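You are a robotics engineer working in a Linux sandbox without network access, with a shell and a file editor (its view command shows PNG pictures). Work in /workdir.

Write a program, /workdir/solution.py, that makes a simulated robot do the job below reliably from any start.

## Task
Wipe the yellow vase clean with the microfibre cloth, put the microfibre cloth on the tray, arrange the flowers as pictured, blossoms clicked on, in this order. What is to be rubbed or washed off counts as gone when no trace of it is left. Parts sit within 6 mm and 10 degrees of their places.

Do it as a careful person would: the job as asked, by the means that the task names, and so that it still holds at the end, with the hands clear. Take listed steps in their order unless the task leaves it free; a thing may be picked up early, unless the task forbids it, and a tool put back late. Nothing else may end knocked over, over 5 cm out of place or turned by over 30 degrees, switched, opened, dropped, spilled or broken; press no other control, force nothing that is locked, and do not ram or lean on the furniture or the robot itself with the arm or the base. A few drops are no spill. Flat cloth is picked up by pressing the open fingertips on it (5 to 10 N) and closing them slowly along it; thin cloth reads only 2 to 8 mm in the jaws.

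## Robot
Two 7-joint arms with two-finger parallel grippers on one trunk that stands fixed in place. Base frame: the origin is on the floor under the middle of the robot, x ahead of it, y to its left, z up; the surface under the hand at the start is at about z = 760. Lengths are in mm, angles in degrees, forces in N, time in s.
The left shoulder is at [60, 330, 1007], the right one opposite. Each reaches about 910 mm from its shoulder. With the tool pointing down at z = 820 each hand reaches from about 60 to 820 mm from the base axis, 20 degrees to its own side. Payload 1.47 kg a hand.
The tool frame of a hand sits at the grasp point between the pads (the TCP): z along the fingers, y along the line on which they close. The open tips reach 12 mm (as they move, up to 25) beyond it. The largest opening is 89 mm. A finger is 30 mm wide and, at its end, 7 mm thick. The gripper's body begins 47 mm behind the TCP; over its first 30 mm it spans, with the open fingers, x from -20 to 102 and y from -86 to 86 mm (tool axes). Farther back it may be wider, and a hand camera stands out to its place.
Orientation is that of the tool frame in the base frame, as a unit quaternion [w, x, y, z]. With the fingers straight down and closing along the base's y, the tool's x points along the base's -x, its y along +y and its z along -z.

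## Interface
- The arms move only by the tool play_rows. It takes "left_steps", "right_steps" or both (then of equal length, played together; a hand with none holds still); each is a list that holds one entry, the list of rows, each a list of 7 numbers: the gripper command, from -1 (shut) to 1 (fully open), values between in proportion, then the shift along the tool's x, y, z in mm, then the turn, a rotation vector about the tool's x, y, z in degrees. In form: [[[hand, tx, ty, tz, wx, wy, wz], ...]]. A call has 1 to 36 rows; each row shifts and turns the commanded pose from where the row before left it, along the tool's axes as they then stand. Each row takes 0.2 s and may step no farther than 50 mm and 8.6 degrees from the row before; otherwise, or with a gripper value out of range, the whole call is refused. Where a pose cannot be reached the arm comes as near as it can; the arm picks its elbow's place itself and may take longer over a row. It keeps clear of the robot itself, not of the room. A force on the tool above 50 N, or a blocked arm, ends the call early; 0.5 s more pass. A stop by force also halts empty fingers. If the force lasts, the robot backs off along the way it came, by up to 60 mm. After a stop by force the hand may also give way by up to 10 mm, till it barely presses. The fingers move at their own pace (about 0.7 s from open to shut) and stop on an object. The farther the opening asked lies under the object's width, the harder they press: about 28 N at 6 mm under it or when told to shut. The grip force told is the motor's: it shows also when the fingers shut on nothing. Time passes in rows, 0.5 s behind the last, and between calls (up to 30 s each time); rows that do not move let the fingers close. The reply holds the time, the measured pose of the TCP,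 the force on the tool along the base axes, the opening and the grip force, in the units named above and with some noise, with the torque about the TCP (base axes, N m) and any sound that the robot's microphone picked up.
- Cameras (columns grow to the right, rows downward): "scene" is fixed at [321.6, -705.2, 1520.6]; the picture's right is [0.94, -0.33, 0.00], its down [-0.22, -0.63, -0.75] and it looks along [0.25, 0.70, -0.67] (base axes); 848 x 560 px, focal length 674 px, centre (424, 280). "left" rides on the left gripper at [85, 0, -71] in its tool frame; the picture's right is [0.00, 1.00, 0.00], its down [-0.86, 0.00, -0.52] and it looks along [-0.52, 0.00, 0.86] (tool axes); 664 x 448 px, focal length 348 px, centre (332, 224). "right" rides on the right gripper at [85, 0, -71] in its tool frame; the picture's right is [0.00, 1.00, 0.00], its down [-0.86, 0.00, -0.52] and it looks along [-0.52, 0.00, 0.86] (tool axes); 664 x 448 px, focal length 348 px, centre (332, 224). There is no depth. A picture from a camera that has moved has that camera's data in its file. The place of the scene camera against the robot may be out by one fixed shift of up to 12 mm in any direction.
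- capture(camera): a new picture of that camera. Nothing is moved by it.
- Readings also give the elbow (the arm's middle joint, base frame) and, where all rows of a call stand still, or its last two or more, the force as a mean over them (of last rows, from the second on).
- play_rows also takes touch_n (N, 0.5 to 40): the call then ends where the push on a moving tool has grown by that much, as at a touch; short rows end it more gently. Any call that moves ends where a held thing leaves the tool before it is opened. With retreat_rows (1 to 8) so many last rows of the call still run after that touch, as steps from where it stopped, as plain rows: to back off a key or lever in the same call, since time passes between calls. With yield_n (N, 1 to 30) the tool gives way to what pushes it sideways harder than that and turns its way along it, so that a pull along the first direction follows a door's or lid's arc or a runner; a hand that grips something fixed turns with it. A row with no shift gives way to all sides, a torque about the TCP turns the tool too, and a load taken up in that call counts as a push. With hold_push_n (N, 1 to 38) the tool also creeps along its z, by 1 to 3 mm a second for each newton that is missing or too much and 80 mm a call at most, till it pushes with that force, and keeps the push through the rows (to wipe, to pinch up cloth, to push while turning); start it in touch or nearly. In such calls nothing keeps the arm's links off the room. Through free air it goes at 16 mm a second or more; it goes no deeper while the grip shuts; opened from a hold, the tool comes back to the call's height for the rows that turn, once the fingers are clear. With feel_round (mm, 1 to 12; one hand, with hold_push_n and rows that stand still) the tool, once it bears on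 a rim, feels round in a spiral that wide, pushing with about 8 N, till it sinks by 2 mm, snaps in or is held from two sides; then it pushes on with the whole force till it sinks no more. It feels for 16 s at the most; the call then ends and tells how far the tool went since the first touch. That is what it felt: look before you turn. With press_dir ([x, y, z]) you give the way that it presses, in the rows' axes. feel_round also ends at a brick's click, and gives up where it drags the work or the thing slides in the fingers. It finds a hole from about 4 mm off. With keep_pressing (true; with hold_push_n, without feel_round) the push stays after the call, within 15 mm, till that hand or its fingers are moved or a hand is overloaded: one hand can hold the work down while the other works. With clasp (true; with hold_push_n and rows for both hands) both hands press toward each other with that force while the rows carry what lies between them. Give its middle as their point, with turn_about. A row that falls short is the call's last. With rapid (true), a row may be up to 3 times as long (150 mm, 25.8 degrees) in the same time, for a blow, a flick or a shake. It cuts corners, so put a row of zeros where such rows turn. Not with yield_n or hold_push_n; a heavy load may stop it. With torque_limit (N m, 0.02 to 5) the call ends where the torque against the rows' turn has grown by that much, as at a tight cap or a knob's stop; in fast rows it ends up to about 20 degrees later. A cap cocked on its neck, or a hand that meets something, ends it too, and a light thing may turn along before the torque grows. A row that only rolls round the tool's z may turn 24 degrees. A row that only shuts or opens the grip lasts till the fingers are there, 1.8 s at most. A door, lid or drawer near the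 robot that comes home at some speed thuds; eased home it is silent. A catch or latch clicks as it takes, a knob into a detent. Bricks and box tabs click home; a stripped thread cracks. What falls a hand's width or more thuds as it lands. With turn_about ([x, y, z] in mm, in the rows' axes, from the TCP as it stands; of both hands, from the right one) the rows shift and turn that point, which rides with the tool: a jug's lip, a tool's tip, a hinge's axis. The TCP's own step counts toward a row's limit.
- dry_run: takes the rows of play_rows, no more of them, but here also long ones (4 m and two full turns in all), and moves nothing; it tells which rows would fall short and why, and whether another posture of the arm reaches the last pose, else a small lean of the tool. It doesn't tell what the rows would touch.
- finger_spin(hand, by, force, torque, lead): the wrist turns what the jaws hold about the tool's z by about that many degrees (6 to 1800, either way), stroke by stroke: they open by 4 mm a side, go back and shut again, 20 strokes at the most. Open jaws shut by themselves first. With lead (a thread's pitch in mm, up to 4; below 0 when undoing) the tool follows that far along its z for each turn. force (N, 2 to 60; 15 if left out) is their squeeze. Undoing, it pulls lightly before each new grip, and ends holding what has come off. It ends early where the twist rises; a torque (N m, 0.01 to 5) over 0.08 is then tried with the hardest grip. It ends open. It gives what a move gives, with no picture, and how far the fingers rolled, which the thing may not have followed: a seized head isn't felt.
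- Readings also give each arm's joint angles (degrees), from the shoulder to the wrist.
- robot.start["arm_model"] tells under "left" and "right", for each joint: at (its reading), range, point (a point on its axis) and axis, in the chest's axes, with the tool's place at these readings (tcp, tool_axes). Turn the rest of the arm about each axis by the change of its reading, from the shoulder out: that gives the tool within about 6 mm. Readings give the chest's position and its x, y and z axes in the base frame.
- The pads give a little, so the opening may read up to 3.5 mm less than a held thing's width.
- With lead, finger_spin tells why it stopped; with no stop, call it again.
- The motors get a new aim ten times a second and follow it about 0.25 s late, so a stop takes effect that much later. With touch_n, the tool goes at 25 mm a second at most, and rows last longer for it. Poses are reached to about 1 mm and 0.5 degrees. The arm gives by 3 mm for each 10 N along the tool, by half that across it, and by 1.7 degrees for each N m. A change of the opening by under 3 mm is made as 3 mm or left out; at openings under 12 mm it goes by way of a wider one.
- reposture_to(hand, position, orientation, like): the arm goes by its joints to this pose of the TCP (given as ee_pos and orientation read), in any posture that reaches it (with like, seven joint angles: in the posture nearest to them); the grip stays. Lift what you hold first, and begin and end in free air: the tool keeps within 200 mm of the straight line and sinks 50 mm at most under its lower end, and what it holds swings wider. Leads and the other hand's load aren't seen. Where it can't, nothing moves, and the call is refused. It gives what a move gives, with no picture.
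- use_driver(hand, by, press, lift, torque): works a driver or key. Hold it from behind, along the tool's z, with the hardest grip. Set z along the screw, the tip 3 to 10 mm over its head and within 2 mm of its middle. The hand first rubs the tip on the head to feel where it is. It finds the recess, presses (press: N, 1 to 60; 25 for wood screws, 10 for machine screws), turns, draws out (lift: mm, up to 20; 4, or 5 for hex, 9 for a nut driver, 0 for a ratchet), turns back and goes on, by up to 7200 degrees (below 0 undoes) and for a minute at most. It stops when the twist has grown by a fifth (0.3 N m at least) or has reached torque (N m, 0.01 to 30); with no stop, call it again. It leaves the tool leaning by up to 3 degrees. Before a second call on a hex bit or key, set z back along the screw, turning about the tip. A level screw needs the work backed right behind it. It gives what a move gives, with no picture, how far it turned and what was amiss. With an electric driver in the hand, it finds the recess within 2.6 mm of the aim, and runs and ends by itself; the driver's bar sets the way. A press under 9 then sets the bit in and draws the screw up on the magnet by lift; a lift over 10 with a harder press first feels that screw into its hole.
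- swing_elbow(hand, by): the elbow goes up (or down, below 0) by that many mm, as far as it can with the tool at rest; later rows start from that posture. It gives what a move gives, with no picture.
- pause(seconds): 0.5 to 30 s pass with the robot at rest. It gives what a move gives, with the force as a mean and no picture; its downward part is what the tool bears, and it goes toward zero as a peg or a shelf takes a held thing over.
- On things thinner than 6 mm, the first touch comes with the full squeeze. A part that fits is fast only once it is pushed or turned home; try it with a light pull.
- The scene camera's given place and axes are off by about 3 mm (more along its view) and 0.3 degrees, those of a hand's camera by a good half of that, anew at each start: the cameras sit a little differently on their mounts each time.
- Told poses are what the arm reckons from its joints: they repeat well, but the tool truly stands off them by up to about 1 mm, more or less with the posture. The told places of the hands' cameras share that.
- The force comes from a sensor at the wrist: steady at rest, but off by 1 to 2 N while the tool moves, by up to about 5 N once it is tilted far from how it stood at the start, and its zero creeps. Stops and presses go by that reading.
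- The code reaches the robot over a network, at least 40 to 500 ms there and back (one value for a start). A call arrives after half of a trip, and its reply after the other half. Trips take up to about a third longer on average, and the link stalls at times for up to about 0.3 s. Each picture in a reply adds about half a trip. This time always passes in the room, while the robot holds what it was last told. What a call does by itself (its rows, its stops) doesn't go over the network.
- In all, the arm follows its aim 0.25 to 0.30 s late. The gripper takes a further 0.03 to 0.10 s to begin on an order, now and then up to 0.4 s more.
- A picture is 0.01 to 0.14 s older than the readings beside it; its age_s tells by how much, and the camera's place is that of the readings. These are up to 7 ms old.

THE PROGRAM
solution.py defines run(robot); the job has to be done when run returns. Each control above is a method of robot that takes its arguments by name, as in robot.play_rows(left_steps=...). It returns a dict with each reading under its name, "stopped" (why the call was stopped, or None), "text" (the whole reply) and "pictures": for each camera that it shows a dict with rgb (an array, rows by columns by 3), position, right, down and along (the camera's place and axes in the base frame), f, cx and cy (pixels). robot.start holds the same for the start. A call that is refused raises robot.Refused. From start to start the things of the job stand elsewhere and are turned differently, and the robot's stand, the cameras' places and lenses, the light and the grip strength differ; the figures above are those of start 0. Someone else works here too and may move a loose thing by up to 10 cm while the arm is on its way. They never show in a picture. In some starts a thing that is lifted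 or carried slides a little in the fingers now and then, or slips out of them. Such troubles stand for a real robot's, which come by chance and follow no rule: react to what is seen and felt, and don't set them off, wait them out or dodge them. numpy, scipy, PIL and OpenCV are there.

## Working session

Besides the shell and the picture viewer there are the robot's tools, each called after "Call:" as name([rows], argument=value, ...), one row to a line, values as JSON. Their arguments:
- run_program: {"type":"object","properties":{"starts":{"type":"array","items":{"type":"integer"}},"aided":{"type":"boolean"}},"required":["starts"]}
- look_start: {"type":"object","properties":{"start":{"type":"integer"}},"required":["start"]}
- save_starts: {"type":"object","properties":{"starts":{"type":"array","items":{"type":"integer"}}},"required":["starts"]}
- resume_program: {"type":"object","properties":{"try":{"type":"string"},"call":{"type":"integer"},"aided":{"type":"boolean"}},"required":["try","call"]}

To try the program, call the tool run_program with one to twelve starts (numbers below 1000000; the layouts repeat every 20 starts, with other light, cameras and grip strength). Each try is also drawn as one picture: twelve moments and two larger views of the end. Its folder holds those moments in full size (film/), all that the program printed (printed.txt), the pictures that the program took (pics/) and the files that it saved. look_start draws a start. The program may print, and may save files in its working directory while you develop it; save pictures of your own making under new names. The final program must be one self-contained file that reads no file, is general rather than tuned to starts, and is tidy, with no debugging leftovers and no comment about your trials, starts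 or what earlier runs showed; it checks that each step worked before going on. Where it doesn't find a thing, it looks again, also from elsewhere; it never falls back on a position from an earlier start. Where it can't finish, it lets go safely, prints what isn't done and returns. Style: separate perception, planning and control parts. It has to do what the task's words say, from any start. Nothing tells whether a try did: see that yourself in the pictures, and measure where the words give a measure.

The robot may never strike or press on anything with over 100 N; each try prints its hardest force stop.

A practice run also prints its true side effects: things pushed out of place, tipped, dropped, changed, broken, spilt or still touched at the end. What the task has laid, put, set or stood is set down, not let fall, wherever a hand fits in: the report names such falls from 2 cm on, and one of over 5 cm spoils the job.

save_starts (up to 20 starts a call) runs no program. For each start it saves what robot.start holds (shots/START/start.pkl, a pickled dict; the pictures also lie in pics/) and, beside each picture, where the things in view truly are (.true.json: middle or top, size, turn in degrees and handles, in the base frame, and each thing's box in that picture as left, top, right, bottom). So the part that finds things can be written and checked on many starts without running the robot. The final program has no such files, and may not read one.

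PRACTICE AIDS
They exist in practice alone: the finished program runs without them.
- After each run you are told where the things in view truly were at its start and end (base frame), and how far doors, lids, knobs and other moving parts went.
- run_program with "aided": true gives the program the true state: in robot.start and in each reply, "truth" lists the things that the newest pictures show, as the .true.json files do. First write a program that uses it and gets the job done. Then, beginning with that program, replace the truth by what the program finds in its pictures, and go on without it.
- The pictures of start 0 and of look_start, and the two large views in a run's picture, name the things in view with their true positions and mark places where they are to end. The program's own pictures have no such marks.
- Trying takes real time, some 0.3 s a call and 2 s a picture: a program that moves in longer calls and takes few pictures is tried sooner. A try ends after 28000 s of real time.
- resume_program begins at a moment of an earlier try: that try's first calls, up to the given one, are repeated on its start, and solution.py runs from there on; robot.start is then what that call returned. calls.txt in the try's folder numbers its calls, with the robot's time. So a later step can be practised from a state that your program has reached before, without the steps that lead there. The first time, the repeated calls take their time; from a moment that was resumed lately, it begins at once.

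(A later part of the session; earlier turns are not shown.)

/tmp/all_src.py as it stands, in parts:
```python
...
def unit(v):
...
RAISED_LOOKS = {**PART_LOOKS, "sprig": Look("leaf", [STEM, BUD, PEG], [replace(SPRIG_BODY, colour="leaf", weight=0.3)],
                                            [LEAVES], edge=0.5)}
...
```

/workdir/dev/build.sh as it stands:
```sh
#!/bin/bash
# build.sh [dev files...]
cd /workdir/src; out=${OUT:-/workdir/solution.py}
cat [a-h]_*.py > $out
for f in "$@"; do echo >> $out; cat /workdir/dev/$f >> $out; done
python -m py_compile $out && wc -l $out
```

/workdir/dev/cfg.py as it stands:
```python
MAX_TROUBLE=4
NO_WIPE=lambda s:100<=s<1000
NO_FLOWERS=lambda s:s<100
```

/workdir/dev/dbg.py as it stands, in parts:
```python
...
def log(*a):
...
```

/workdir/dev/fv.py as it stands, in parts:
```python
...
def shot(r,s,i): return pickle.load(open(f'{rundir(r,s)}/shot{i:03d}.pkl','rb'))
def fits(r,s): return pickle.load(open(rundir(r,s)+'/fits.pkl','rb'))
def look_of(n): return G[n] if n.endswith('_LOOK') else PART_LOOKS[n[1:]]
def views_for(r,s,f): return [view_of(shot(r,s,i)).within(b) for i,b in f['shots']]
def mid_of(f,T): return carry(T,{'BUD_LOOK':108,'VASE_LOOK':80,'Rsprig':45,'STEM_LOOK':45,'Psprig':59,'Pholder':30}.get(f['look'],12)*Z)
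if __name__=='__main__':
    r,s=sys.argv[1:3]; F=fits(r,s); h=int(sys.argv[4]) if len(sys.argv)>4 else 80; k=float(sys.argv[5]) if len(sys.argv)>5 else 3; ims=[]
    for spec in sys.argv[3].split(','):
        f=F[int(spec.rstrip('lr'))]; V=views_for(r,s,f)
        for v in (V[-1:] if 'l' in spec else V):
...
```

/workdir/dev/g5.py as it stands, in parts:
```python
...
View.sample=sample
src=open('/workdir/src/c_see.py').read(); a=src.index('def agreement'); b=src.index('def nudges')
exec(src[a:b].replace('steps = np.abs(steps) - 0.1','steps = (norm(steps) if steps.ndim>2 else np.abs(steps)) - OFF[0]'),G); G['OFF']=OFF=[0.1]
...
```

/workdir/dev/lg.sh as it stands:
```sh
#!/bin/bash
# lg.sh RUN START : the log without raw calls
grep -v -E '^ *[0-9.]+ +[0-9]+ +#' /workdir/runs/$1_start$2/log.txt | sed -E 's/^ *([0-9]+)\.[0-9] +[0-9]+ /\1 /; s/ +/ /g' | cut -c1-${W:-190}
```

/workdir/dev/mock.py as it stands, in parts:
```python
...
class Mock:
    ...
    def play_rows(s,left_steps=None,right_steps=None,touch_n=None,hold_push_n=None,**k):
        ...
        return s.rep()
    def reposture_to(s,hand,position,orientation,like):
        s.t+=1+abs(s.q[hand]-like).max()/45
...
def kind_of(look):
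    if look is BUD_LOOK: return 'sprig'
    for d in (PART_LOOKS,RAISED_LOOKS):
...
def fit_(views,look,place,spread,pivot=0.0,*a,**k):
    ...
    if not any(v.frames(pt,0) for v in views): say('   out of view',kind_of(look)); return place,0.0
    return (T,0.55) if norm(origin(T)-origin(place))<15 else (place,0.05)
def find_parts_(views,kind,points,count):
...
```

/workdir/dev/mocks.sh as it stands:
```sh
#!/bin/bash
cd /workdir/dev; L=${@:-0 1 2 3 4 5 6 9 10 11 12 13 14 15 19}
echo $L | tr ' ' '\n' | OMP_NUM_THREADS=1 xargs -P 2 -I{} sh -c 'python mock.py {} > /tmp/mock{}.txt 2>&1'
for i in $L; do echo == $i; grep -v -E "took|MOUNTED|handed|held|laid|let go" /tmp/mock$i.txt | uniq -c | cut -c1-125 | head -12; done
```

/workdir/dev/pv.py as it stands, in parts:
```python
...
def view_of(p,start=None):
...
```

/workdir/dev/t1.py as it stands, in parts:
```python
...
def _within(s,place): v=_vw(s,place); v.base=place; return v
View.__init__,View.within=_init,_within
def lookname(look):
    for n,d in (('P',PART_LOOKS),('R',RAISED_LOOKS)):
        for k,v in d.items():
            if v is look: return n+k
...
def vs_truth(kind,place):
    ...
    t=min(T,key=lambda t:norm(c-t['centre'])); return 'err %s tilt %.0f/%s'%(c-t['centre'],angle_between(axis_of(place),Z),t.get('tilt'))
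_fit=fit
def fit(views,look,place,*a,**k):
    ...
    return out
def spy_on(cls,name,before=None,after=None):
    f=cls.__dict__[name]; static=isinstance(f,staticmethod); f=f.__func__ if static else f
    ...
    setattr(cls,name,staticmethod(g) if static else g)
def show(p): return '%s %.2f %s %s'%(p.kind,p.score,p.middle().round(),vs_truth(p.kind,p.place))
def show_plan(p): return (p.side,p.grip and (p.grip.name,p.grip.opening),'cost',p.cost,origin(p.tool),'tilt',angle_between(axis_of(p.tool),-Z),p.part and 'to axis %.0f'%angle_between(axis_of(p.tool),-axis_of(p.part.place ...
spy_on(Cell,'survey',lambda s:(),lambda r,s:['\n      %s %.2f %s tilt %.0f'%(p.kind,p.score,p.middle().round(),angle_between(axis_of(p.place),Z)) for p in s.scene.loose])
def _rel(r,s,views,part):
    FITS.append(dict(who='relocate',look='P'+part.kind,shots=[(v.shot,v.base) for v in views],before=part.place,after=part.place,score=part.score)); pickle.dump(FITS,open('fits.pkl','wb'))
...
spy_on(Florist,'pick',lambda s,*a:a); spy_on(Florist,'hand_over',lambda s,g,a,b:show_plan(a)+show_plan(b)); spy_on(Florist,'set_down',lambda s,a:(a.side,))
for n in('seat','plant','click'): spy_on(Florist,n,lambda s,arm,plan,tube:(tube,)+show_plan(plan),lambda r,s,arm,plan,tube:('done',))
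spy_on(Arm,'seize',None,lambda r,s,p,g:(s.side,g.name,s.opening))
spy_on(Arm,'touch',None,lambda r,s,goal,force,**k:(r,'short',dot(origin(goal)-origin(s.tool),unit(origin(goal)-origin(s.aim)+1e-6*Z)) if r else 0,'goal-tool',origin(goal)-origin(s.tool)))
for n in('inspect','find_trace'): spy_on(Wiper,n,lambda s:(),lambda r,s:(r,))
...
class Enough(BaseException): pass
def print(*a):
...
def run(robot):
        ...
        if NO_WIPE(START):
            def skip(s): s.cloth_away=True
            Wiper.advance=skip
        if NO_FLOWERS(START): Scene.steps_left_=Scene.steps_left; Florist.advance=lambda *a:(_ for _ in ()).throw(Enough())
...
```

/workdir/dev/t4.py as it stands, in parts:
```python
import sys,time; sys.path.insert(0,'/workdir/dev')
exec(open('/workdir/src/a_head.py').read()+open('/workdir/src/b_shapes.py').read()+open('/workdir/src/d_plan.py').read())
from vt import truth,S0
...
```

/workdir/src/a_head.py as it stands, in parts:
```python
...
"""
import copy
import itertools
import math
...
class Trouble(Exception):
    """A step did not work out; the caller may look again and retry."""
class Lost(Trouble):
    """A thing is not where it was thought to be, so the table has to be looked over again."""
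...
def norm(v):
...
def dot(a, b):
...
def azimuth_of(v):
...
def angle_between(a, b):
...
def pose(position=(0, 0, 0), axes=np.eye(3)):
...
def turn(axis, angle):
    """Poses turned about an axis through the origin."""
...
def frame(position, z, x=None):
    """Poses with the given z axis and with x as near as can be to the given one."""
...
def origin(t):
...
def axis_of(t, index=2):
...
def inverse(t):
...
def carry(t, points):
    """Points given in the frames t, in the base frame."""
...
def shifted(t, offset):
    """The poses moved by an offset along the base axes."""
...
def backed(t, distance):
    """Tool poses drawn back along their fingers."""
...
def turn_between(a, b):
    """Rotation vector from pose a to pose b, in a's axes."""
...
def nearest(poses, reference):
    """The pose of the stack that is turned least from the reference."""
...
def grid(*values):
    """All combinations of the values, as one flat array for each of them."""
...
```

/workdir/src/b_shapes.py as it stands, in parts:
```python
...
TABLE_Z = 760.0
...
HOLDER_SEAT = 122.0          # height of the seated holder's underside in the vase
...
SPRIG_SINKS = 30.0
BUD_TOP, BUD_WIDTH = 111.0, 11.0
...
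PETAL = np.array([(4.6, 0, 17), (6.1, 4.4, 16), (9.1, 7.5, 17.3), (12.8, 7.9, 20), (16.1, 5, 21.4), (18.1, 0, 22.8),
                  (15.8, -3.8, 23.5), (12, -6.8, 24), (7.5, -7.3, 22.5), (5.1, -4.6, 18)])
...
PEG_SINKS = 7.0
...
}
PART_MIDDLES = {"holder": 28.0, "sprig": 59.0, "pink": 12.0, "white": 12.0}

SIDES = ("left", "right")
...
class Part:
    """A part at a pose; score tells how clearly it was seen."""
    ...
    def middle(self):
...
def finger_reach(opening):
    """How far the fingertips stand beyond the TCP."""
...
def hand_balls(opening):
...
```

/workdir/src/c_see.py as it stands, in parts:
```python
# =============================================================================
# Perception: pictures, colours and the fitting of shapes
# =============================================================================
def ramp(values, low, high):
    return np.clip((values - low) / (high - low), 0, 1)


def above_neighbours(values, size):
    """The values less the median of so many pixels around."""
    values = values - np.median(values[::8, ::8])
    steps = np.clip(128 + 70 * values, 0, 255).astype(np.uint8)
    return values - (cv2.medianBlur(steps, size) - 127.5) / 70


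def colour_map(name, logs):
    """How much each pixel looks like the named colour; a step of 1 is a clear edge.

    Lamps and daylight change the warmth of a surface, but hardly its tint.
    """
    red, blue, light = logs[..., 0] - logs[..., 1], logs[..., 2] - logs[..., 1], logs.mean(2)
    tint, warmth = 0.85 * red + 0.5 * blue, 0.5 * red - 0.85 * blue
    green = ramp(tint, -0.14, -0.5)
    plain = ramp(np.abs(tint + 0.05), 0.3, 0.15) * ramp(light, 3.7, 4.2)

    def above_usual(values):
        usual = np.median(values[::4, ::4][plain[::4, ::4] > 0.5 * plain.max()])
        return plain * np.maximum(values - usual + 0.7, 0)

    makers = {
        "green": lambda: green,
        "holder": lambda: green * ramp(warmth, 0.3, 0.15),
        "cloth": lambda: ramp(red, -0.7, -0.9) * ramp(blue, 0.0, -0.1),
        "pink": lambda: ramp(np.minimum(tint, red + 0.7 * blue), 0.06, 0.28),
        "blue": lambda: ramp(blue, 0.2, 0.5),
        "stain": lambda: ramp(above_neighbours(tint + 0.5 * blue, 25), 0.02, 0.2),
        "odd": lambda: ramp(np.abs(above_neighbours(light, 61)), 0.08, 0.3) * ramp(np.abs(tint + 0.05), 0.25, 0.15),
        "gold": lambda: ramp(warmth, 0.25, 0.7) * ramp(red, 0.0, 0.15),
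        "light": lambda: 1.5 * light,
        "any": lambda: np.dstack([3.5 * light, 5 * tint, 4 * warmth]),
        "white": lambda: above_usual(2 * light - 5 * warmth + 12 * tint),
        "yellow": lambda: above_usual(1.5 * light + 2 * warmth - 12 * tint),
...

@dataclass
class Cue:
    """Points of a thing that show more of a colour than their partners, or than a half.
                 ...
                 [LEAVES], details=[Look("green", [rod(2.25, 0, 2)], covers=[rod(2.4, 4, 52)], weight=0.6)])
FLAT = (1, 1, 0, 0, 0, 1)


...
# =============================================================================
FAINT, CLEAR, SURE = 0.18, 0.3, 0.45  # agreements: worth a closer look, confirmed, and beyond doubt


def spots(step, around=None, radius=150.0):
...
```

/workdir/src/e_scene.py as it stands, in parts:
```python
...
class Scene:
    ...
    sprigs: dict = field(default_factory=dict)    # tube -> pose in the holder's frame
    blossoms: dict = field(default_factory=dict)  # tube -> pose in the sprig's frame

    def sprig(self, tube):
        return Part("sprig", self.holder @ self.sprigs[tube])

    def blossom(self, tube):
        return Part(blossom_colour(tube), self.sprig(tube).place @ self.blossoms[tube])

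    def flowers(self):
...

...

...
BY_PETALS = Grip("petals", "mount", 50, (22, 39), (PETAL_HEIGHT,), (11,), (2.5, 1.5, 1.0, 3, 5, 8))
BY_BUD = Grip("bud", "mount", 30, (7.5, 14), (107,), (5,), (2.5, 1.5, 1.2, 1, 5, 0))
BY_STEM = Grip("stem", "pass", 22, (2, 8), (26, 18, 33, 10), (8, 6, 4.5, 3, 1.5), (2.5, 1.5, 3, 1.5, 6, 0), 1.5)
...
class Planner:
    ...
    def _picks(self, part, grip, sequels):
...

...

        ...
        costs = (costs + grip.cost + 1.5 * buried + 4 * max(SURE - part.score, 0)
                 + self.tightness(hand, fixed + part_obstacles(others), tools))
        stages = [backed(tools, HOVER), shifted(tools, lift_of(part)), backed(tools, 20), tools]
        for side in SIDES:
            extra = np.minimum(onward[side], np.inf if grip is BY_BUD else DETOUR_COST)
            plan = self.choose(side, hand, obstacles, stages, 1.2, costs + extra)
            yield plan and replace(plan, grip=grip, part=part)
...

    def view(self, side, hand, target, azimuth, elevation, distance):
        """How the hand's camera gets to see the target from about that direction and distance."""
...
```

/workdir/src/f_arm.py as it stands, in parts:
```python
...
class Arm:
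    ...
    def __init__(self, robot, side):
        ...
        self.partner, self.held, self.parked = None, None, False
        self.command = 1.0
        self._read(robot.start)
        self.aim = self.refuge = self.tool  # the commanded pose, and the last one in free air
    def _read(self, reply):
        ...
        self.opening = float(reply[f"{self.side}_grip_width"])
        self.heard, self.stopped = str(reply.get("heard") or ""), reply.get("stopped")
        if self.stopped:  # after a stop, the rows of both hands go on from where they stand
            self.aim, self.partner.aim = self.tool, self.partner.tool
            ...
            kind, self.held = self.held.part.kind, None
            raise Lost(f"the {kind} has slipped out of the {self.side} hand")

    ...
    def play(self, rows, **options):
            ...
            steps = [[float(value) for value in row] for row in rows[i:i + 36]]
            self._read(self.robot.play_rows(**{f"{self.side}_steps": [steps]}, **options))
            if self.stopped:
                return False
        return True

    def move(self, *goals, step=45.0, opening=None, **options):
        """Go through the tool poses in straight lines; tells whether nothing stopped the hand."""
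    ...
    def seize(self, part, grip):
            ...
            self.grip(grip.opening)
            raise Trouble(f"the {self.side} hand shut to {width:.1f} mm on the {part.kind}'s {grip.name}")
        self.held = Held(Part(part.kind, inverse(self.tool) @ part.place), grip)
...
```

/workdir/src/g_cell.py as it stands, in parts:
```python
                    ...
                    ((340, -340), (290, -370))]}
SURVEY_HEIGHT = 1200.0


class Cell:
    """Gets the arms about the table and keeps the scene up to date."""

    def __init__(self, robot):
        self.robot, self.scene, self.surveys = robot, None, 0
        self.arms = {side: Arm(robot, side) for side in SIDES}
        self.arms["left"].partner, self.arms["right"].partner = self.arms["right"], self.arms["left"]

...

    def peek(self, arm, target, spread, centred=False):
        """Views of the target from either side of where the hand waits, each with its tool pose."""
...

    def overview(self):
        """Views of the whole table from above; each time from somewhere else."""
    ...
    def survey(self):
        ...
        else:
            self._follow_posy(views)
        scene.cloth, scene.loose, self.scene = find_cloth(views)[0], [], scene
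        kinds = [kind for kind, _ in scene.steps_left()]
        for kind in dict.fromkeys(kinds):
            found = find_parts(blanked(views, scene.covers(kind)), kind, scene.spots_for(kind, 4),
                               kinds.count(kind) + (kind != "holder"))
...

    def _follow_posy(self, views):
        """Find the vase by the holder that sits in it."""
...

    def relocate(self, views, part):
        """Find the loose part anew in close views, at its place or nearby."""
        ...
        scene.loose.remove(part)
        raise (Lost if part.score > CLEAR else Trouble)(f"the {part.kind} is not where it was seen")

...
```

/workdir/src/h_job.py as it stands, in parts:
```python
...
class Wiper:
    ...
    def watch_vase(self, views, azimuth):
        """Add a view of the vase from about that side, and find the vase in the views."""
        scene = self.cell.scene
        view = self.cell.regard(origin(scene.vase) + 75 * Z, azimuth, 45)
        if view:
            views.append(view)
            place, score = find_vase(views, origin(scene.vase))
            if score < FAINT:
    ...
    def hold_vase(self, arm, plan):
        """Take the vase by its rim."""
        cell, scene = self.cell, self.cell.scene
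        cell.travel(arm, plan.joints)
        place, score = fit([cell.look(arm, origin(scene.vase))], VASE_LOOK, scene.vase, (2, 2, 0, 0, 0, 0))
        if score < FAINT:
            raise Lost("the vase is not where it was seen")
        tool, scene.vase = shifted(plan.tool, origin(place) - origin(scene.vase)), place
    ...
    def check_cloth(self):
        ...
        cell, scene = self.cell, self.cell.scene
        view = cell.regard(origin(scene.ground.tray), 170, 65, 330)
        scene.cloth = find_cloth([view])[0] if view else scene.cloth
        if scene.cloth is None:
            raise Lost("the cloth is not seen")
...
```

```bash
cd /workdir && python - <<'E'
p='src/c_see.py'; s=open(p).read()
s=s.replace('''FLAT = (1, 1, 0, 0, 0, 1)
''','''HELD_LOOKS = {"holder": HOLDER_LOOK, "sprig": STEM_LOOK,
              **{colour: replace(look, weight=0.5, edge=1.0) for colour, look in BLOSSOM_LOOKS.items()}}
FLAT = (1, 1, 0, 0, 0, 1)
''')
s=s.replace('''FAINT, CLEAR, SURE = 0.18, 0.3, 0.45  # agreements: worth a closer look, confirmed, and beyond doubt
''','''FAINT, CLEAR, SURE = 0.18, 0.3, 0.45  # agreements: worth a closer look, confirmed, and beyond doubt
SURE_OF_BUD = 0.54                    # leaves have many edges, so a bud has to agree better
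''')
s=s.replace('''@dataclass
class Mark:''','''def track(views, look, place, spread, pivot, across=None):
    """The pose of a thing that was last known at that place, and its agreement; it may have slid far."""
    near = fit(views, look, place, spread, pivot, across, widths=(6, 5, 4, 3, 2, 2, 1.5, 1, 1, 1))
    far = fit(views, look, place, np.multiply(spread, 2.5), pivot, across,
              widths=(10, 8, 6, 5, 4, 3, 2, 2, 1.5, 1, 1, 1))
    return far if far[1] > near[1] + 0.05 else near


def find_held(seen, part, grip):
    """The part as it sits in the fingers, from views of that hand with their tool poses."""
    views = [view.within(tool) for view, tool in seen]
    if part.kind == "sprig":  # its end stands free only if the green behind it is taken away
        views = [views[-1].shared_with(views[:-1])]
    return Part(part.kind, *track(views, HELD_LOOKS[part.kind], part.place, grip.slack, grip.heights[0], Y))


def find_planted(views, sprig, seat):
    """The pose of a sprig that stands in its seat, by its bud; or None."""
    place, score = track(views, BUD_LOOK, sprig.place, (0, 0, 1.8, 1.8, 1.8, 0), SPRIG_SINKS / 2)
    in_seat = angle_between(axis_of(place), axis_of(seat)) < 7.5 and norm(origin(place) - origin(seat)) < 7
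    return place if score > SURE_OF_BUD and in_seat else None


@dataclass
class Mark:''')
open(p,'w').write(s)

p='src/e_scene.py'; s=open(p).read()
s=s.replace('''    blossoms: dict = field(default_factory=dict)  # tube -> pose in the sprig's frame
''','''    blossoms: dict = field(default_factory=dict)  # tube -> pose in the sprig's frame
    misses: list = field(default_factory=list)    # tool poses of grasps that failed

    def put_holder(self, place):
        """Note that the holder sits in the vase at that place."""
        self.holder = frame(origin(place), Z, axis_of(place, 0))
        self.vase = pose(origin(place) * (1, 1, 0) + TABLE_Z * Z)
''')
s=s.replace('''(107,), (5,), (2.5, 1.5, 1.2, 1, 5, 0))''','''(107,), (5,), (1.8, 1, 1.2, 1.2, 5, 0))''')
s=s.replace('''                 + self.tightness(hand, fixed + part_obstacles(others), tools))
        stages = [backed(tools, HOVER), shifted(tools, lift_of(part))''','''                 + self.tightness(hand, fixed + part_obstacles(others), tools))
        for miss in self.scene.misses:
            costs += 2.5 * ((norm(origin(tools) - origin(miss)) < 15) & (np.abs(axis_of(tools, 1) @ axis_of(miss, 1)) > 0.9)
                            & (angle_between(axis_of(tools), axis_of(miss)) < 20))
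        stages = [backed(tools, HOVER), shifted(tools, lift_of(part))''')
s=s.replace('''    def view(self, side, hand, target''','''    def nudge(self, side, tube):
        """How the shut fingertips press on a mounted blossom."""
        top, hand = self.scene.blossom(tube).place @ pose(PETAL[:, 2].max() * Z), hand_balls(0)
        tools = backed(top @ turn(Z, np.arange(0, 360, 15)) @ turn(X, 180), finger_reach(0))
        return self.choose(side, hand, self.scene.obstacles(), [backed(tools, 40), backed(tools, 6)], 2.0,
                           np.zeros(len(tools)))

    def view(self, side, hand, target''')
open(p,'w').write(s)

p='src/f_arm.py'; s=open(p).read()
s=s.replace('''        self.command = 1.0
        self._read''','''        self.command, self.heard = 1.0, ""
        self._read''')
s=s.replace('''        self.heard, self.stopped = str(reply.get("heard") or ""), reply.get("stopped")
''','''        self.heard += str(reply.get("heard") or "")
        self.stopped = reply.get("stopped")
''')
s=s.replace('''            self._read(self.robot.play_rows(**{f"{self.side}_steps": [steps]}, **options))
            if self.stopped:''','''            try:
                self._read(self.robot.play_rows(**{f"{self.side}_steps": [steps]}, **options))
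            except self.robot.Refused as refusal:
                self.aim = self.tool
                raise Trouble(f"a move of the {self.side} hand was refused: {refusal}") from refusal
            if self.stopped:''')
open(p,'w').write(s)

p='src/g_cell.py'; s=open(p).read()
a=s.index('    def peek('); b=s.index('    def overview(')
s=s[:a]+'''    def peek(self, arm, target, offsets):
        """Views of the target, each with its tool pose: from about these offsets of the hand, and from where it waits."""
        reach, here, seen = self.reach(arm), arm.aim, []
        least = min(12.0, reach.gap(arm.joints)[0] - 1)
        x_shares, backs, y_shares = grid((1, 0.5, 0), (0, 25, 60), (1, 0.6))
        for x, y in offsets:
            steps = np.stack([x * x_shares, y * y_shares, -backs], 1)
            stages = [here @ pose(share * steps) for share in (0.35, 0.7, 1)]
            feasible = np.isfinite(reach.rate(stages, least, arm.joints)[1]) & (norm(steps[:, :2]) > 0)
            if feasible.any():
                arm.go(*[here] * bool(seen), stages[-1][feasible.argmax()])
                seen.append((self.look(arm, target), arm.tool))
        arm.go(here)
        seen.append((self.look(arm, target), arm.tool))
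        return seen

    def face(self, target, azimuth, elevation, distance):
        """Bring the camera that gets there best to see the target from about that direction; gives its arm or None."""
        plan = cheapest(self.planner().view(side, arm.hand(), target, azimuth, elevation, distance)
                        for side, arm in self.arms.items())
        if plan is None:
            return None
        arm = self.call(plan.side)
        self.travel(arm, plan.joints)
        return arm

'''+s[b:]
s=s.replace('''        else:
            self._follow_posy(views)
''','''        else:
            self.follow_posy(views)
''')
a=s.index('    def _follow_posy('); b=s.index('    def relocate(')
s=s[:a]+'''    def follow_posy(self, views):
        """Find the holder in the vase anew, at its place or nearby; tells whether it was found."""
        scene = self.scene

        def near(holder):
            flowers = part_pieces(replace(scene, holder=holder).flowers())
            return fit(blanked(views, flowers), HOLDER_LOOK, holder, (2.5, 2.5, 1, 0, 0, 3), 25)

        place, score = near(scene.holder)
        if score < SURE:
            for part in find_parts(views, "holder", spots(4, origin(scene.vase), 130) + HOLDER_SEAT * Z, 1):
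                seat = origin(part.place) * (1, 1, 0) + origin(scene.holder) * Z
                other = near(nearest(frame(seat, Z, axis_of(part.place, 0)) @ turn(Z, (0, 90, 180, 270)), scene.holder))
                place, score = other if other[1] > score + 0.05 else (place, score)
        if score > CLEAR:
            scene.put_holder(place)
        return score > CLEAR

'''+s[b:]
s=s.replace('''SURVEY_HEIGHT = 1200.0
''','''SURVEY_HEIGHT = 1200.0
CROSS = np.array([(0, 1), (1, 0), (0, -1), (-1, 0)], float)  # ways for a hand to step aside, along its x and y
''')
open(p,'w').write(s)

p='src/h_job.py'; s=open(p).read()
s=s.replace('''        scene = self.cell.scene
        view = self.cell.regard(origin(scene.vase) + 75 * Z, azimuth, 45)
        if view:
            views.append(view)
''','''        cell, scene = self.cell, self.cell.scene
        arm = cell.face(origin(scene.vase) + 75 * Z, azimuth, 45, 230)
        if arm:
            views.append(cell.look(arm, origin(scene.vase)))
''')
s=s.replace('''        view = cell.regard(origin(scene.ground.tray), 170, 65, 330)
        scene.cloth = find_cloth([view])[0] if view else scene.cloth
''','''        arm = cell.face(origin(scene.ground.tray), 170, 65, 330)
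        scene.cloth = find_cloth([cell.look(arm)])[0] if arm else scene.cloth
''')
a=s.index('# =============================================================================\n# Control: building the posy')
s=s[:a]+'''# =============================================================================
# Control: building the posy
# =============================================================================
class Florist:
    """Mounts the holder, the sprigs and the blossoms."""

    def __init__(self, cell):
        self.cell, self.reviewed = cell, False
        self.unheard = set()  # tubes whose blossoms were pressed on without a click

    def advance(self, kind, tube):
        """Do the next thing that brings a part of that kind to its tube."""
        cell = self.cell
        arm = next((arm for arm in cell.arms.values() if arm.held), None)
        if arm is None:
            return self.pick(kind, tube)
        if arm.held.part.kind == kind and arm.held.grip.use == "pass":
            plans = cell.planner().handover(arm.side, arm.held, tube)
            if plans:
                return self.hand_over(arm, *plans)
        elif arm.held.part.kind == kind and arm.held.grip.use == "mount":
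            plan = cell.planner().put(arm.side, arm.held, tube)
            if plan:
                cell.travel(cell.call(arm.side), plan.joints)
                return {"holder": self.seat, "sprig": self.plant}.get(kind, self.click)(arm, plan, tube)
        return self.set_down(arm)

    def pick(self, kind, tube):
        """Take up the handiest part of that kind, unless a closer look calls for another plan."""
        cell, scene = self.cell, self.cell.scene
        parts = [part for part in scene.loose if part.kind == kind]
        first = cell.planner().pick(parts, tube) if parts else None
        if first is None:
            raise Lost(f"no {NAMES[kind]} is seen within reach")
        arm, part = cell.call(first.side), first.part
        arm.grip(first.grip.opening)
        cell.travel(arm, first.joints)
        ahead = carry(inverse(arm.aim), part.middle())[0] - 5
        views = cell.relocate(views_of(cell.peek(arm, part.middle(), [(ahead, 45), (ahead, -45)])), part)
        plan = cell.planner().pick([part], tube)
        if plan is None or plan.side != arm.side or arm.error(backed(plan.tool, HOVER)) > 80:
            return
        if plan.grip is not first.grip:
            arm.grip(plan.grip.opening)
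        cell.travel(arm, plan.joints)
        look = PART_LOOKS[kind]
        if match([cell.look(arm, part.middle())], look, part.place) < 0.4 * match(views[-1:], look, part.place):
            return
        scene.misses.append(plan.tool)
        self.close_in(arm, plan.tool)
        arm.seize(part, plan.grip)
        scene.misses.pop()
        scene.loose.remove(part)
        arm.refuge = shifted(arm.aim, lift_of(part))
        arm.go(arm.refuge, step=20)

    @staticmethod
    def close_in(arm, tool):
        """Bring the open fingers around a part."""
        arm.go(backed(tool, 24))
        if arm.touch(tool, 4, step=5):
            if dot(origin(tool) - origin(arm.tool), axis_of(tool)) > 3:
                raise Trouble(f"the {arm.side} fingers meet something on their way")
            arm.move(backed(arm.aim, 1))

    def hand_over(self, giver, showing, taking):
        """Pass the sprig to the other hand, which takes it by the bud; if that fails, lay it down."""
        cell, taker, grip = self.cell, giver.partner, giver.held.grip
        cell.park(taker)
        cell.travel(giver, showing.joints)
        taker.grip(BY_BUD.opening)
        cell.travel(taker, taking.joints)
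        try:
            views = views_of(cell.peek(taker, carry(giver.load().place, BUD_TOP * Z), 40 * CROSS[:3]))
            place, score = track(views, BUD_LOOK, giver.load().place, np.add(grip.slack, (1, 1, 1, 1, 0, 0)),
                                 grip.heights[0], axis_of(giver.tool, 1))
            if score < SURE_OF_BUD:
                raise Trouble("the bud is not made out in the hand")
            giver.held.part.place = inverse(giver.tool) @ place
            tool = nearest(place @ BY_BUD.holds(np.arange(360.0), taking.lean), taking.tool)
            if norm(turn_between(tool, taking.tool)) > 15:
                return
            self.close_in(taker, tool)
            taker.seize(giver.load(), BY_BUD)
        except Trouble:
            cell.withdraw(taker)
            self.set_down(giver)
            raise
        giver.release()
        taker.refuge, giver.refuge = taker.aim, backed(giver.aim, HOVER)
        giver.go(giver.refuge)

    def set_down(self, arm):
        """Set what the hand holds on a free spot of the table."""
        cell = self.cell
        if arm.held.part.kind in BLOSSOM_LOOKS:
            part = find_held([(cell.look(arm), arm.tool)], arm.held.part, arm.held.grip)
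            arm.held.part = part if part.score > CLEAR else arm.held.part
        plan = cell.planner().rest(arm.side, arm.held)
        if plan is None:
            raise Trouble(f"there is no room to set the {NAMES[arm.held.part.kind]} down")
        cell.travel(cell.call(arm.side), plan.joints)
        arm.go(shifted(plan.tool, 14 * Z))
        arm.touch(shifted(plan.tool, -6 * Z), 2.5, step=3)
        cell.scene.loose.append(arm.release())
        arm.go(backed(arm.aim, 40), arm.refuge)

    def study(self, arm, target, offsets):
        """Measure how the part sits in the waiting hand; gives views of the target with that part blanked out."""
        seen = self.cell.peek(arm, target, offsets)
        part = find_held(seen, arm.held.part, arm.held.grip)
        if part.score < CLEAR:
            self.set_down(arm)
            raise Trouble(f"the {NAMES[part.kind]} is not made out in the hand")
        arm.held.part = part
        return [view.without(part_pieces([Part(part.kind, tool @ part.place)])) for view, tool in seen]

    def aim_at(self, arm, plan, tube):
        """The tool pose that mounts the part as it now sits, or None if that is far from the planned one."""
        seats = self.cell.scene.seats(arm.held.part.kind, tube)
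        if arm.held.part.kind != "holder":
            seats = seats[0] @ turn(Z, np.arange(360.0))
        tool = nearest(seats @ inverse(arm.held.part.place), plan.tool)
        return tool if norm(origin(tool) - origin(plan.tool)) < 20 and norm(turn_between(tool, plan.tool)) < 10 else None

    def seat(self, arm, plan, tube):
        """Set the holder into the vase."""
        cell, scene = self.cell, self.cell.scene
        views = self.study(arm, origin(scene.vase) + 100 * Z, 55 * CROSS)
        place, score = max(fit(views, VASE_LOOK, scene.vase, (3, 3, 0, 0, 0, 0)), find_vase(views, origin(scene.vase)),
                           key=lambda found: found[1])
        if score < FAINT:
            self.set_down(arm)
            raise Lost("the vase is not where it was seen")
        scene.vase = place
        tool = self.aim_at(arm, plan, tube)
        if tool is None:
            return
        arm.go(shifted(tool, 32 * Z))
        arm.touch(shifted(tool, -6 * Z), 4)
        if dot(origin(arm.tool) - origin(tool), Z) > 5:
            raise Trouble("the holder catches on the vase's rim")
        holder = arm.release()
        arm.refuge = backed(arm.aim, HOVER)
        arm.go(arm.refuge)
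        holder = refit_part(views_of(cell.peek(arm, holder.middle(), 40 * CROSS[::2])), holder)
        if holder.score < CLEAR:
            raise Lost("the holder is not seen in the vase")
        if abs(origin(holder.place)[2] - TABLE_Z - HOLDER_SEAT) > 5 or angle_between(axis_of(holder.place), Z) > 7:
            scene.loose.append(holder)
            raise Trouble("the holder does not sit straight")
        scene.put_holder(holder.place)

    @staticmethod
    def feel_in(arm, tool, out, depth, offsets, force):
        """Bring a peg and its hole together along the direction out, trying the sideways offsets in turn.

        At the tool pose they are home, so deep inside each other. A stop at the hole's rim calls for
        the next offset; any other stop, or none, means that the aim is far off.
        """
        across = frame(np.zeros(3), out, axis_of(tool, 0))[:3, :2]
        for offset in offsets @ across.T:
            start, goal = shifted(tool, offset + (depth + 5) * out), shifted(tool, offset - 7 * out)
            arm.go(start)
            met = arm.touch(goal, force, step=force)
            short = dot(origin(arm.tool) - origin(tool), out)
            if met and short < min(depth / 2, 5):
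                return
            arm.move(start, step=20)
            if not met or short < depth - 6:
                break
        raise Trouble(f"the {NAMES[arm.held.part.kind]} does not find its seat")

    def plant(self, arm, plan, tube):
        """Stick the sprig's stem into its tube."""
        cell, scene = self.cell, self.cell.scene
        if not cell.follow_posy(self.study(arm, origin(scene.holder), 55 * CROSS)):
            self.set_down(arm)
            raise Lost("the holder is not where it was seen")
        tool, seat = self.aim_at(arm, plan, tube), scene.seats("sprig", tube)[0]
        if tool is None:
            return
        self.feel_in(arm, tool, axis_of(seat), SPRIG_SINKS, 2.5 * PROBES[:5], 3.0)
        arm.release()
        scene.sprigs[tube] = inverse(scene.holder) @ seat
        arm.refuge = backed(arm.aim, 40)
        arm.go(arm.refuge)
        self.review([tube], arm)

    def click(self, arm, plan, tube):
        """Press the blossom onto the peg of its sprig."""
        cell, scene = self.cell, self.cell.scene
        views = self.study(arm, carry(scene.sprig(tube).place, BUD_TOP * Z), 35 * CROSS)
        if not (self.follow(views, tube) or cell.follow_posy(views) and self.follow(views, tube)):
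            self.set_down(arm)
            self.review([tube])
            raise Trouble("the bud is not seen from the hand")
        tool, sprig = self.aim_at(arm, plan, tube), scene.sprig(tube).place
        if tool is None:
            return
        arm.heard = ""
        self.feel_in(arm, tool, axis_of(sprig), PEG_SINKS, 1.6 * PROBES, 2.0)
        clicked = self.press_home(arm, tube, (15, 18))
        roll = azimuth_of(axis_of(inverse(sprig) @ arm.release().place, 0))
        scene.blossoms[tube] = pose(BUD_TOP * Z) @ turn(Z, roll)
        arm.refuge = backed(arm.aim, 40)
        arm.go(arm.refuge)
        self.review([tube], arm)
        if not clicked:
            self.nudge(tube)

    def press_home(self, arm, tube, forces):
        """Press on the blossom with one force after the other; tells whether it has clicked."""
        scene = self.cell.scene
        # Aimed at the vase's belly, the push tips neither the holder nor the vase.
        push = origin(scene.vase) + 55 * Z - carry(scene.sprig(tube).place, BUD_TOP * Z)
        for force in forces:
            if "snap" not in arm.heard:
                arm.press(force, push)
        return "snap" in arm.heard

    def nudge(self, tube):
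        """Press a blossom that has not clicked with the shut fingertips, which cannot slide on it."""
        cell = self.cell
        self.unheard.add(tube)
        plan = cheapest(cell.planner().nudge(side, tube) for side in SIDES)
        if plan:
            arm = cell.call(plan.side)
            cell.travel(arm, plan.joints)
            arm.grip(0)
            arm.heard = ""
            arm.go(backed(plan.tool, 4))
            if arm.touch(backed(plan.tool, -14), 2, step=2) and self.press_home(arm, tube, (20, 26)):
                self.unheard.remove(tube)
            arm.go(arm.refuge)
            self.review([tube], arm)

    def follow(self, views, tube):
        """Whether the views show the blossom of that tube in its place, or else its bud; notes where the bud is."""
        scene = self.cell.scene
        if tube in scene.blossoms:
            known = scene.blossom(tube)
            found = refit_part(views, known, 1.3)
            return found.score > CLEAR and norm(found.middle() - known.middle()) < 12
        place = find_planted(views, scene.sprig(tube), scene.seats("sprig", tube)[0])
        if place is not None:
            scene.sprigs[tube] = inverse(scene.holder) @ place
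        return place is not None

    def review(self, tubes, arm=None):
        """Make sure of what was last mounted in the tubes: from the waiting hand, if any, and then from elsewhere."""
        cell, scene = self.cell, self.cell.scene
        for azimuth in (180, 120, 240):
            target = np.mean([carry(scene.sprig(tube).place, BUD_TOP * Z) for tube in tubes], axis=0)
            arm = arm or cell.face(target, azimuth, 70, 200)
            if arm:
                views = views_of(cell.peek(arm, target, 35 * CROSS[:3]))
                tubes = [tube for tube in tubes if not self.follow(views, tube)]
                if tubes and cell.follow_posy(views):
                    tubes = [tube for tube in tubes if not self.follow(views, tube)]
            if not tubes:
                return
            arm = None
        for tube in tubes:
            del (scene.blossoms if tube in scene.blossoms else scene.sprigs)[tube]
        raise Lost("a flower is not seen in its place")


# =============================================================================
# Control: the job
# =============================================================================
class Job:
    """Takes the steps in their order, and recovers from troubles as long as there is hope."""

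    def __init__(self, robot):
        self.cell = Cell(robot)
        self.wiper, self.florist = Wiper(self.cell), Florist(self.cell)
        self.lost, self.checked = True, False

    def next_step(self):
        """The name of the first step that is not done and the call that takes it further, or None."""
        if not self.wiper.cloth_away:
            return "wiping", self.wiper.advance
        for step in self.cell.scene.steps_left():
            return step, lambda: self.mount(*step)
        return None if self.checked else ("check", self.check)

    def mount(self, kind, tube):
        scene = self.cell.scene
        idle = not any(arm.held for arm in self.cell.arms.values())
        if idle and self.cell.fresh != kind and not any(part.kind == kind and part.score > SURE for part in scene.loose):
            self.cell.survey()  # what lay over the part may be gone by now
        self.florist.advance(kind, tube)

    def check(self):
        """Look whether all still holds."""
        self.florist.review(list(self.cell.scene.blossoms))
        self.wiper.check_cloth()
        self.checked = self.wiper.cloth_away

    def work(self):
        calls, troubles = collections.Counter(), collections.Counter()
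        while self.next_step():
            name, advance = self.next_step()
            calls[name] += 1
            if calls[name] > 30 or troubles[name] > 7:
                return
            try:
                for arm in self.cell.arms.values():
                    self.cell.withdraw(arm)
                if self.lost:
                    self.cell.survey()
                    self.lost = False
                advance()
            except Trouble as trouble:
                print(f"Trouble: {trouble}.")
                self.lost |= isinstance(trouble, Lost)
                troubles[name] += 1

    def finish(self):
        """Put down whatever a hand still holds and take the hands away."""
        for arm in self.cell.arms.values():
            for _ in range(3):
                try:
                    self.cell.withdraw(arm)
                    if arm.held:
                        (self.wiper.lay_cloth if arm.held.grip is BY_FOLD else self.florist.set_down)(arm)
                    self.cell.park(arm)
                    break
                except Trouble as trouble:
                    print(f"Trouble: {trouble}.")

    def report(self):
        scene = self.cell.scene
        left = ["wiping the vase"] * (not self.wiper.clean) + ["the cloth on the tray"] * (not self.wiper.cloth_away)
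        left += [f"mounting a {NAMES[kind]}" for kind, _ in scene.steps_left()] if scene else ["the posy"]
        left += [f"the click of a {NAMES[blossom_colour(tube)]}" for tube in self.florist.unheard]
        print("Not done: " + "; ".join(left) + "." if left else "Done.")


def run(robot):
    job = Job(robot)
    job.work()
    job.finish()
    job.report()
'''
open(p,'w').write(s)

p='src/a_head.py'; s=open(p).read()
s=s.replace('import copy\n','import collections\nimport copy\n')
open(p,'w').write(s)
p='src/b_shapes.py'; s=open(p).read()
s=s.replace('''PART_MIDDLES =''','''NAMES = {"holder": "holder", "sprig": "sprig", "pink": "pink blossom", "white": "white blossom", "cloth": "cloth"}
PART_MIDDLES =''')
open(p,'w').write(s)
p='src/g_cell.py'; s=open(p).read()
s=s.replace('''

class Cell:''','''PROBES = np.vstack([(0, 0), CROSS[[1, 3, 0, 2]], 1.1 * np.array([(1, 1), (-1, -1), (1, -1), (-1, 1)]), 2 * CROSS[1::2]])


def views_of(seen):
    return [view for view, _ in seen]


class Cell:''')
s=s.replace('''f"the {part.kind} is not where it was seen"''','''f"the {NAMES[part.kind]} is not where it was seen"''')
s=s.replace('''        self.robot, self.scene, self.surveys = robot, None, 0
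''','''        self.robot, self.scene, self.surveys = robot, None, 0
        self.fresh = None  # the kind of part that was next to be mounted at the last survey
''')
s=s.replace('''        for kind in dict.fromkeys(kinds):
''','''        self.fresh = next(iter(kinds), None)
        for kind in dict.fromkeys(kinds):
''')
open(p,'w').write(s)
p='src/f_arm.py'; s=open(p).read()
s=s.replace('''f"the {kind} has slipped''','''f"the {NAMES[kind]} has slipped''').replace('''on the {part.kind}'s {grip.name}"''','''on the {NAMES[part.kind]}'s {grip.name}"''')
open(p,'w').write(s)
E
grep -n "views_of" dev/*.py | head; for s in 100 107; do dev/lg.sh 017 $s | grep follow_holder | awk '{printf "%s ", $(NF-0)==""?"":$0}' | grep -o "\] 0\.[0-9]* moved" | tr -d ']moved' | tr '\n' ' '; echo; done
```

```text
dev/p1.py:4:    V=views_of(s); tt=truths(s); out=[]; items=[]
dev/p2.py:10:    V=views_of(s); tt=truths(s); t0=time.time()
dev/p4.py:4:    V=views_of(s); tt=truths(s); g=Ground.find(V); vase=find_vase(V)[0]
dev/p5.py:4:    V=views_of(s); tt=truths(s); vase=find_vase(V)[0]; t0=time.time(); az,h,seen=find_mark(V,vase)
dev/p6.py:4:    V=views_of(s); tt=truths(s); c=np.array(named(tt,'cloth')[0]['centre'])
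dev/p7.py:4:    V=views_of(s); tt=truths(s)
dev/p8.py:4:    V=views_of(s); tt=truths(s); c=np.array(named(tt,'white b')[0]['centre'],float)
dev/p9.py:3:V=views_of(s); tt=truths(s); t=named(tt,'white b')[0]; c=np.array(t['centre'],float); print(t)
dev/pv.py:11:def views_of(s): return [view_of(p) for p in shots(s) if p['cam']!='scene']
 0.70   0.72   0.60   0.62   0.47   0.54   0.39   0.43   0.42   0.44  
 0.65   0.69   0.59   0.68   0.61   0.63   0.61   0.64   0.47   0.56   0.50   0.57   0.38   0.41   0.46   0.52  
```

```bash
cd /workdir && python - <<'E'
p='dev/t1.py'; s=open(p).read()
s=s.replace("(('P',PART_LOOKS),('R',RAISED_LOOKS))","(('P',PART_LOOKS),('H',HELD_LOOKS))").replace('''def lookname(look):
''','''def lookname(look):
    if look is STEM_LOOK: return 'STEM_LOOK'
''')
s=s.replace('''View.__init__,View.within=_init,_within
''','''_vs=View.shared_with
def _shared(s,views): v=_vs(s,views); v.extra=[w.shot for w in views]; return v
View.__init__,View.within,View.shared_with=_init,_within,_shared
''')
a=s.index('_fit=fit'); b=s.index('def spy_on')
s=s[:a]+'''def record(who,views,look,place,out,a,k):
    n=lookname(look); kind={'BUD_LOOK':'sprig','STEM_LOOK':'sprig','VASE_LOOK':'vase'}.get(n,n[1:])
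    FITS.append(dict(who=who,look=n,shots=[(v.shot,v.base) for v in views],extra=getattr(views[0],'extra',[]),before=place,after=out[0],score=out[1],args=a,kw=k)); pickle.dump(FITS,open('fits.pkl','wb'))
    top={'sprig':111,'holder':50}.get(kind,22)
    log('  fit%d'%(len(FITS)-1),who,n,'%d@%d'%(len(views)+len(FITS[-1]['extra']),views[-1].shot),'%.2f'%out[1],'d',origin(out[0])-origin(place),carry(out[0],top*Z)-carry(place,top*Z),vs_truth(kind,views[-1].base@out[0]))
_fit,_track=fit,track
def fit(views,look,place,*a,**k):
    out=_fit(views,look,place,*a,**k); who=sys._getframe(1).f_code.co_name
    if who=='refit_part': who=sys._getframe(2).f_code.co_name
    if who in('near','seat','hold_vase','follow') and views: record(who,views,look,place,out,a,k)
    return out
def track(views,look,place,*a,**k):
    out=_track(views,look,place,*a,**k); record(sys._getframe(1).f_code.co_name,views,look,place,out,a,k); return out
'''+s[b:]
s=s.replace('''def show(p): return '%s %.2f %s %s'%(p.kind,p.score,p.middle().round(),vs_truth(p.kind,p.place))''','''def show(p): return '%s %.2f %s %s'%(p.kind,p.score,p.middle().round(),vs_truth(p.kind,p.place))''')
s=s.replace('''['\\n      %s %.2f %s tilt %.0f'%(p.kind,p.score,p.middle().round(),angle_between(axis_of(p.place),Z)) for p in s.scene.loose])''','''['%s %.2f'%(p.kind[:2],p.score) for p in s.scene.loose])''')
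s=s.replace('''def show_plan(p): return (p.side,p.grip and (p.grip.name,p.grip.opening),'cost',p.cost,origin(p.tool),'tilt',angle_between(axis_of(p.tool),-Z),p.part and 'to axis %.0f'%angle_between(axis_of(p.tool),-axis_of(p.part.place))) if p else ('none',)''','''def show_plan(p): return (p.side[0],p.grip.name+str(p.grip.opening) if p.grip else '','c%.1f'%p.cost,origin(p.tool).round().astype(int).tolist(),'t%.0f'%angle_between(axis_of(p.tool),-Z),'a%.0f'%angle_between(axis_of(p.tool),-axis_of(p.part.place)) if p.part else '') if p else ('none',)''')
s=s.replace('''spy_on(Arm,'touch',None,lambda r,s,goal,force,**k:(r,'short',dot(origin(goal)-origin(s.tool),unit(origin(goal)-origin(s.aim)+1e-6*Z)) if r else 0,'goal-tool',origin(goal)-origin(s.tool)))''','''spy_on(Arm,'touch',None,lambda r,s,goal,force,**k:(r,norm(origin(goal)-origin(s.tool)),s.heard))
spy_on(Arm,'press',None,lambda r,s,force,*a,**k:(force,origin(s.tool),s.heard))
spy_on(Florist,'nudge',lambda s,t:(t,)); spy_on(Job,'check',lambda s:())''')
s=s.replace("for n in('seat','plant','click'): spy_on(Florist,n,lambda s,arm,plan,tube:(tube,)+show_plan(plan),lambda r,s,arm,plan,tube:('done',))","for n in('seat','plant','click'): spy_on(Florist,n,lambda s,arm,plan,tube:(tube,)+show_plan(plan))")
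s=s.replace('''            def skip(s): s.cloth_away=True
            Wiper.advance=skip''','''            def skip(s): s.cloth_away=s.clean=True
            Wiper.advance=Wiper.check_cloth=skip''')
open(p,'w').write(s)
p='dev/fv.py'; s=open(p).read()
s=s.replace("PART_LOOKS[n[1:]]","(PART_LOOKS if n[0]=='P' else HELD_LOOKS)[n[1:]]")
s=s.replace('''def views_for(r,s,f): return [view_of(shot(r,s,i)).within(b) for i,b in f['shots']]''','''def views_for(r,s,f):
    V=[view_of(shot(r,s,i)).within(b) for i,b in f['shots']]
    if f.get('extra'):
        v=V[0].shared_with([view_of(shot(r,s,i)) for i in f['extra']]); v.sample('green',pose()[None],np.zeros((1,3)))
        v.rgb=np.repeat((v.maps['green']*255).astype(np.uint8)[...,None],3,2)//2+v.rgb//2; return [v]
    return V''')
open(p,'w').write(s)
p='dev/mock.py'; s=open(p).read()
s=s.replace("if look is BUD_LOOK: return 'sprig'","if look is BUD_LOOK or look is STEM_LOOK: return 'sprig'").replace("RAISED_LOOKS","HELD_LOOKS").replace("return (T,0.55) if","return (T,0.65) if")
s=s.replace("    def reposture_to(s,hand","    def reposture_to(s,hand")
open(p,'w').write(s)
E
dev/mocks.sh 2>&1 | cut -c1-160
```

```text
== 0
      1 Done.
      1  763.1 END layout 0 mounted 11 dirty False calls 442 pics 176 cpu 33.4 {'path': (81, 2.6, 0.2), 'view': (18, 1.5, 0.1
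== 1
      1  726.6 set down pink [ 433.  -280.   769.1] tilt 69.0
      1 Done.
      1  799.3 END layout 1 mounted 11 dirty False calls 461 pics 183 cpu 34.8 {'path': (83, 2.7, 0.2), 'view': (18, 1.4, 0.1
== 2
      1  611.3 set down white [ 270.  -220.   761.1] tilt 0.0
      1  803.7 set down pink [ 270.  -310.   761.2] tilt 0.0
      1 Done.
      1  870.9 END layout 2 mounted 11 dirty False calls 511 pics 198 cpu 40.0 {'path': (93, 3.0, 0.3), 'view': (18, 1.5, 0.1
== 3
      1  693.2 set down pink [390.  140.  761.1] tilt 0.0
      1  770.0 set down pink [390.  200.  761.1] tilt 0.0
      1  852.6 set down pink [396.6 218.7 768.7] tilt 69.0
      1  881.1 set down pink [ 360.  -430.1  761.2] tilt 0.0
      1 Done.
      1  949.8 END layout 3 mounted 11 dirty False calls 553 pics 204 cpu 47.3 {'path': (102, 3.6, 0.2), 'view': (18, 1.5, 0.
== 4
      1 Done.
      1  726.0 END layout 4 mounted 11 dirty False calls 421 pics 178 cpu 31.4 {'path': (76, 2.2, 0.2), 'view': (14, 1.3, 0.1
== 5
      1 Done.
      1  701.6 END layout 5 mounted 11 dirty False calls 405 pics 173 cpu 28.9 {'path': (72, 2.1, 0.2), 'view': (18, 1.3, 0.1
== 6
      1  502.9 set down sprig [ 312.4 -462.4  764.6] tilt 80.0
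      1 Done.
      1  817.6 END layout 6 mounted 11 dirty False calls 476 pics 186 cpu 37.3 {'path': (85, 3.0, 0.2), 'view': (18, 1.5, 0.1
== 9
      1 adding white
      1  588.5 set down white [270.  380.  761.1] tilt 0.0
      1 Done.
      1  831.9 END layout 9 mounted 11 dirty False calls 483 pics 190 cpu 38.8 {'path': (89, 2.7, 0.2), 'view': (18, 1.4, 0.1
== 10
      1 adding sprig
      1  747.2 set down pink [ 480.  -280.   761.2] tilt 0.0
      1 Done.
      1  813.5 END layout 10 mounted 11 dirty False calls 477 pics 190 cpu 37.1 {'path': (87, 2.4, 0.1), 'view': (18, 1.4, 0.
== 11
      1 Done.
      1  793.9 END layout 11 mounted 11 dirty False calls 456 pics 185 cpu 34.2 {'path': (85, 2.2, 0.2), 'view': (18, 1.4, 0.
== 12
      1  452.6    GAP rows right arm 7.8 [539.9 249.1 917.8] ball 8
      1  739.1 set down pink [630.  319.9 761.2] tilt 0.0
      1 Done.
      1  801.7 END layout 12 mounted 11 dirty False calls 463 pics 183 cpu 81.5 {'path': (84, 3.6, 0.3), 'view': (18, 1.6, 0.
== 13
      1  775.6 set down pink [360.  260.  761.2] tilt 0.0
      1 Done.
      1  840.5 END layout 13 mounted 11 dirty False calls 487 pics 191 cpu 59.2 {'path': (89, 3.3, 0.2), 'view': (18, 1.5, 0.
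== 14
      1  420.9    SHORT left [ 512.1    8.3 1067.8] [ 37.  50.  -2.  24.  -2. 126.   5.]
      1  705.7 set down pink [300.   50.  761.1] tilt 0.0
      1 Done.
      1  769.5 END layout 14 mounted 11 dirty False calls 449 pics 183 cpu 70.9 {'path': (81, 3.3, 0.4), 'view': (18, 2.0, 0.
== 15
      1 adding sprig
      1  412.0    GAP rows left parts -5.2 [ 408.2 -176.3  802.8] ball 23
      1  486.6 set down sprig [252.4  82.5 764.6] tilt 80.0
      1 Done.
      1  769.3 END layout 15 mounted 11 dirty False calls 449 pics 181 cpu 57.8 {'path': (81, 3.2, 0.3), 'view': (18, 1.9, 0.
== 19
      1 adding sprig
      1 Done.
      1  776.4 END layout 19 mounted 11 dirty False calls 453 pics 184 cpu 43.1 {'path': (84, 2.6, 0.2), 'view': (18, 1.6, 0.
```

```bash
cd /workdir && dev/build.sh dbg.py cfg.py t1.py
```

```text
2537 /workdir/solution.py
```

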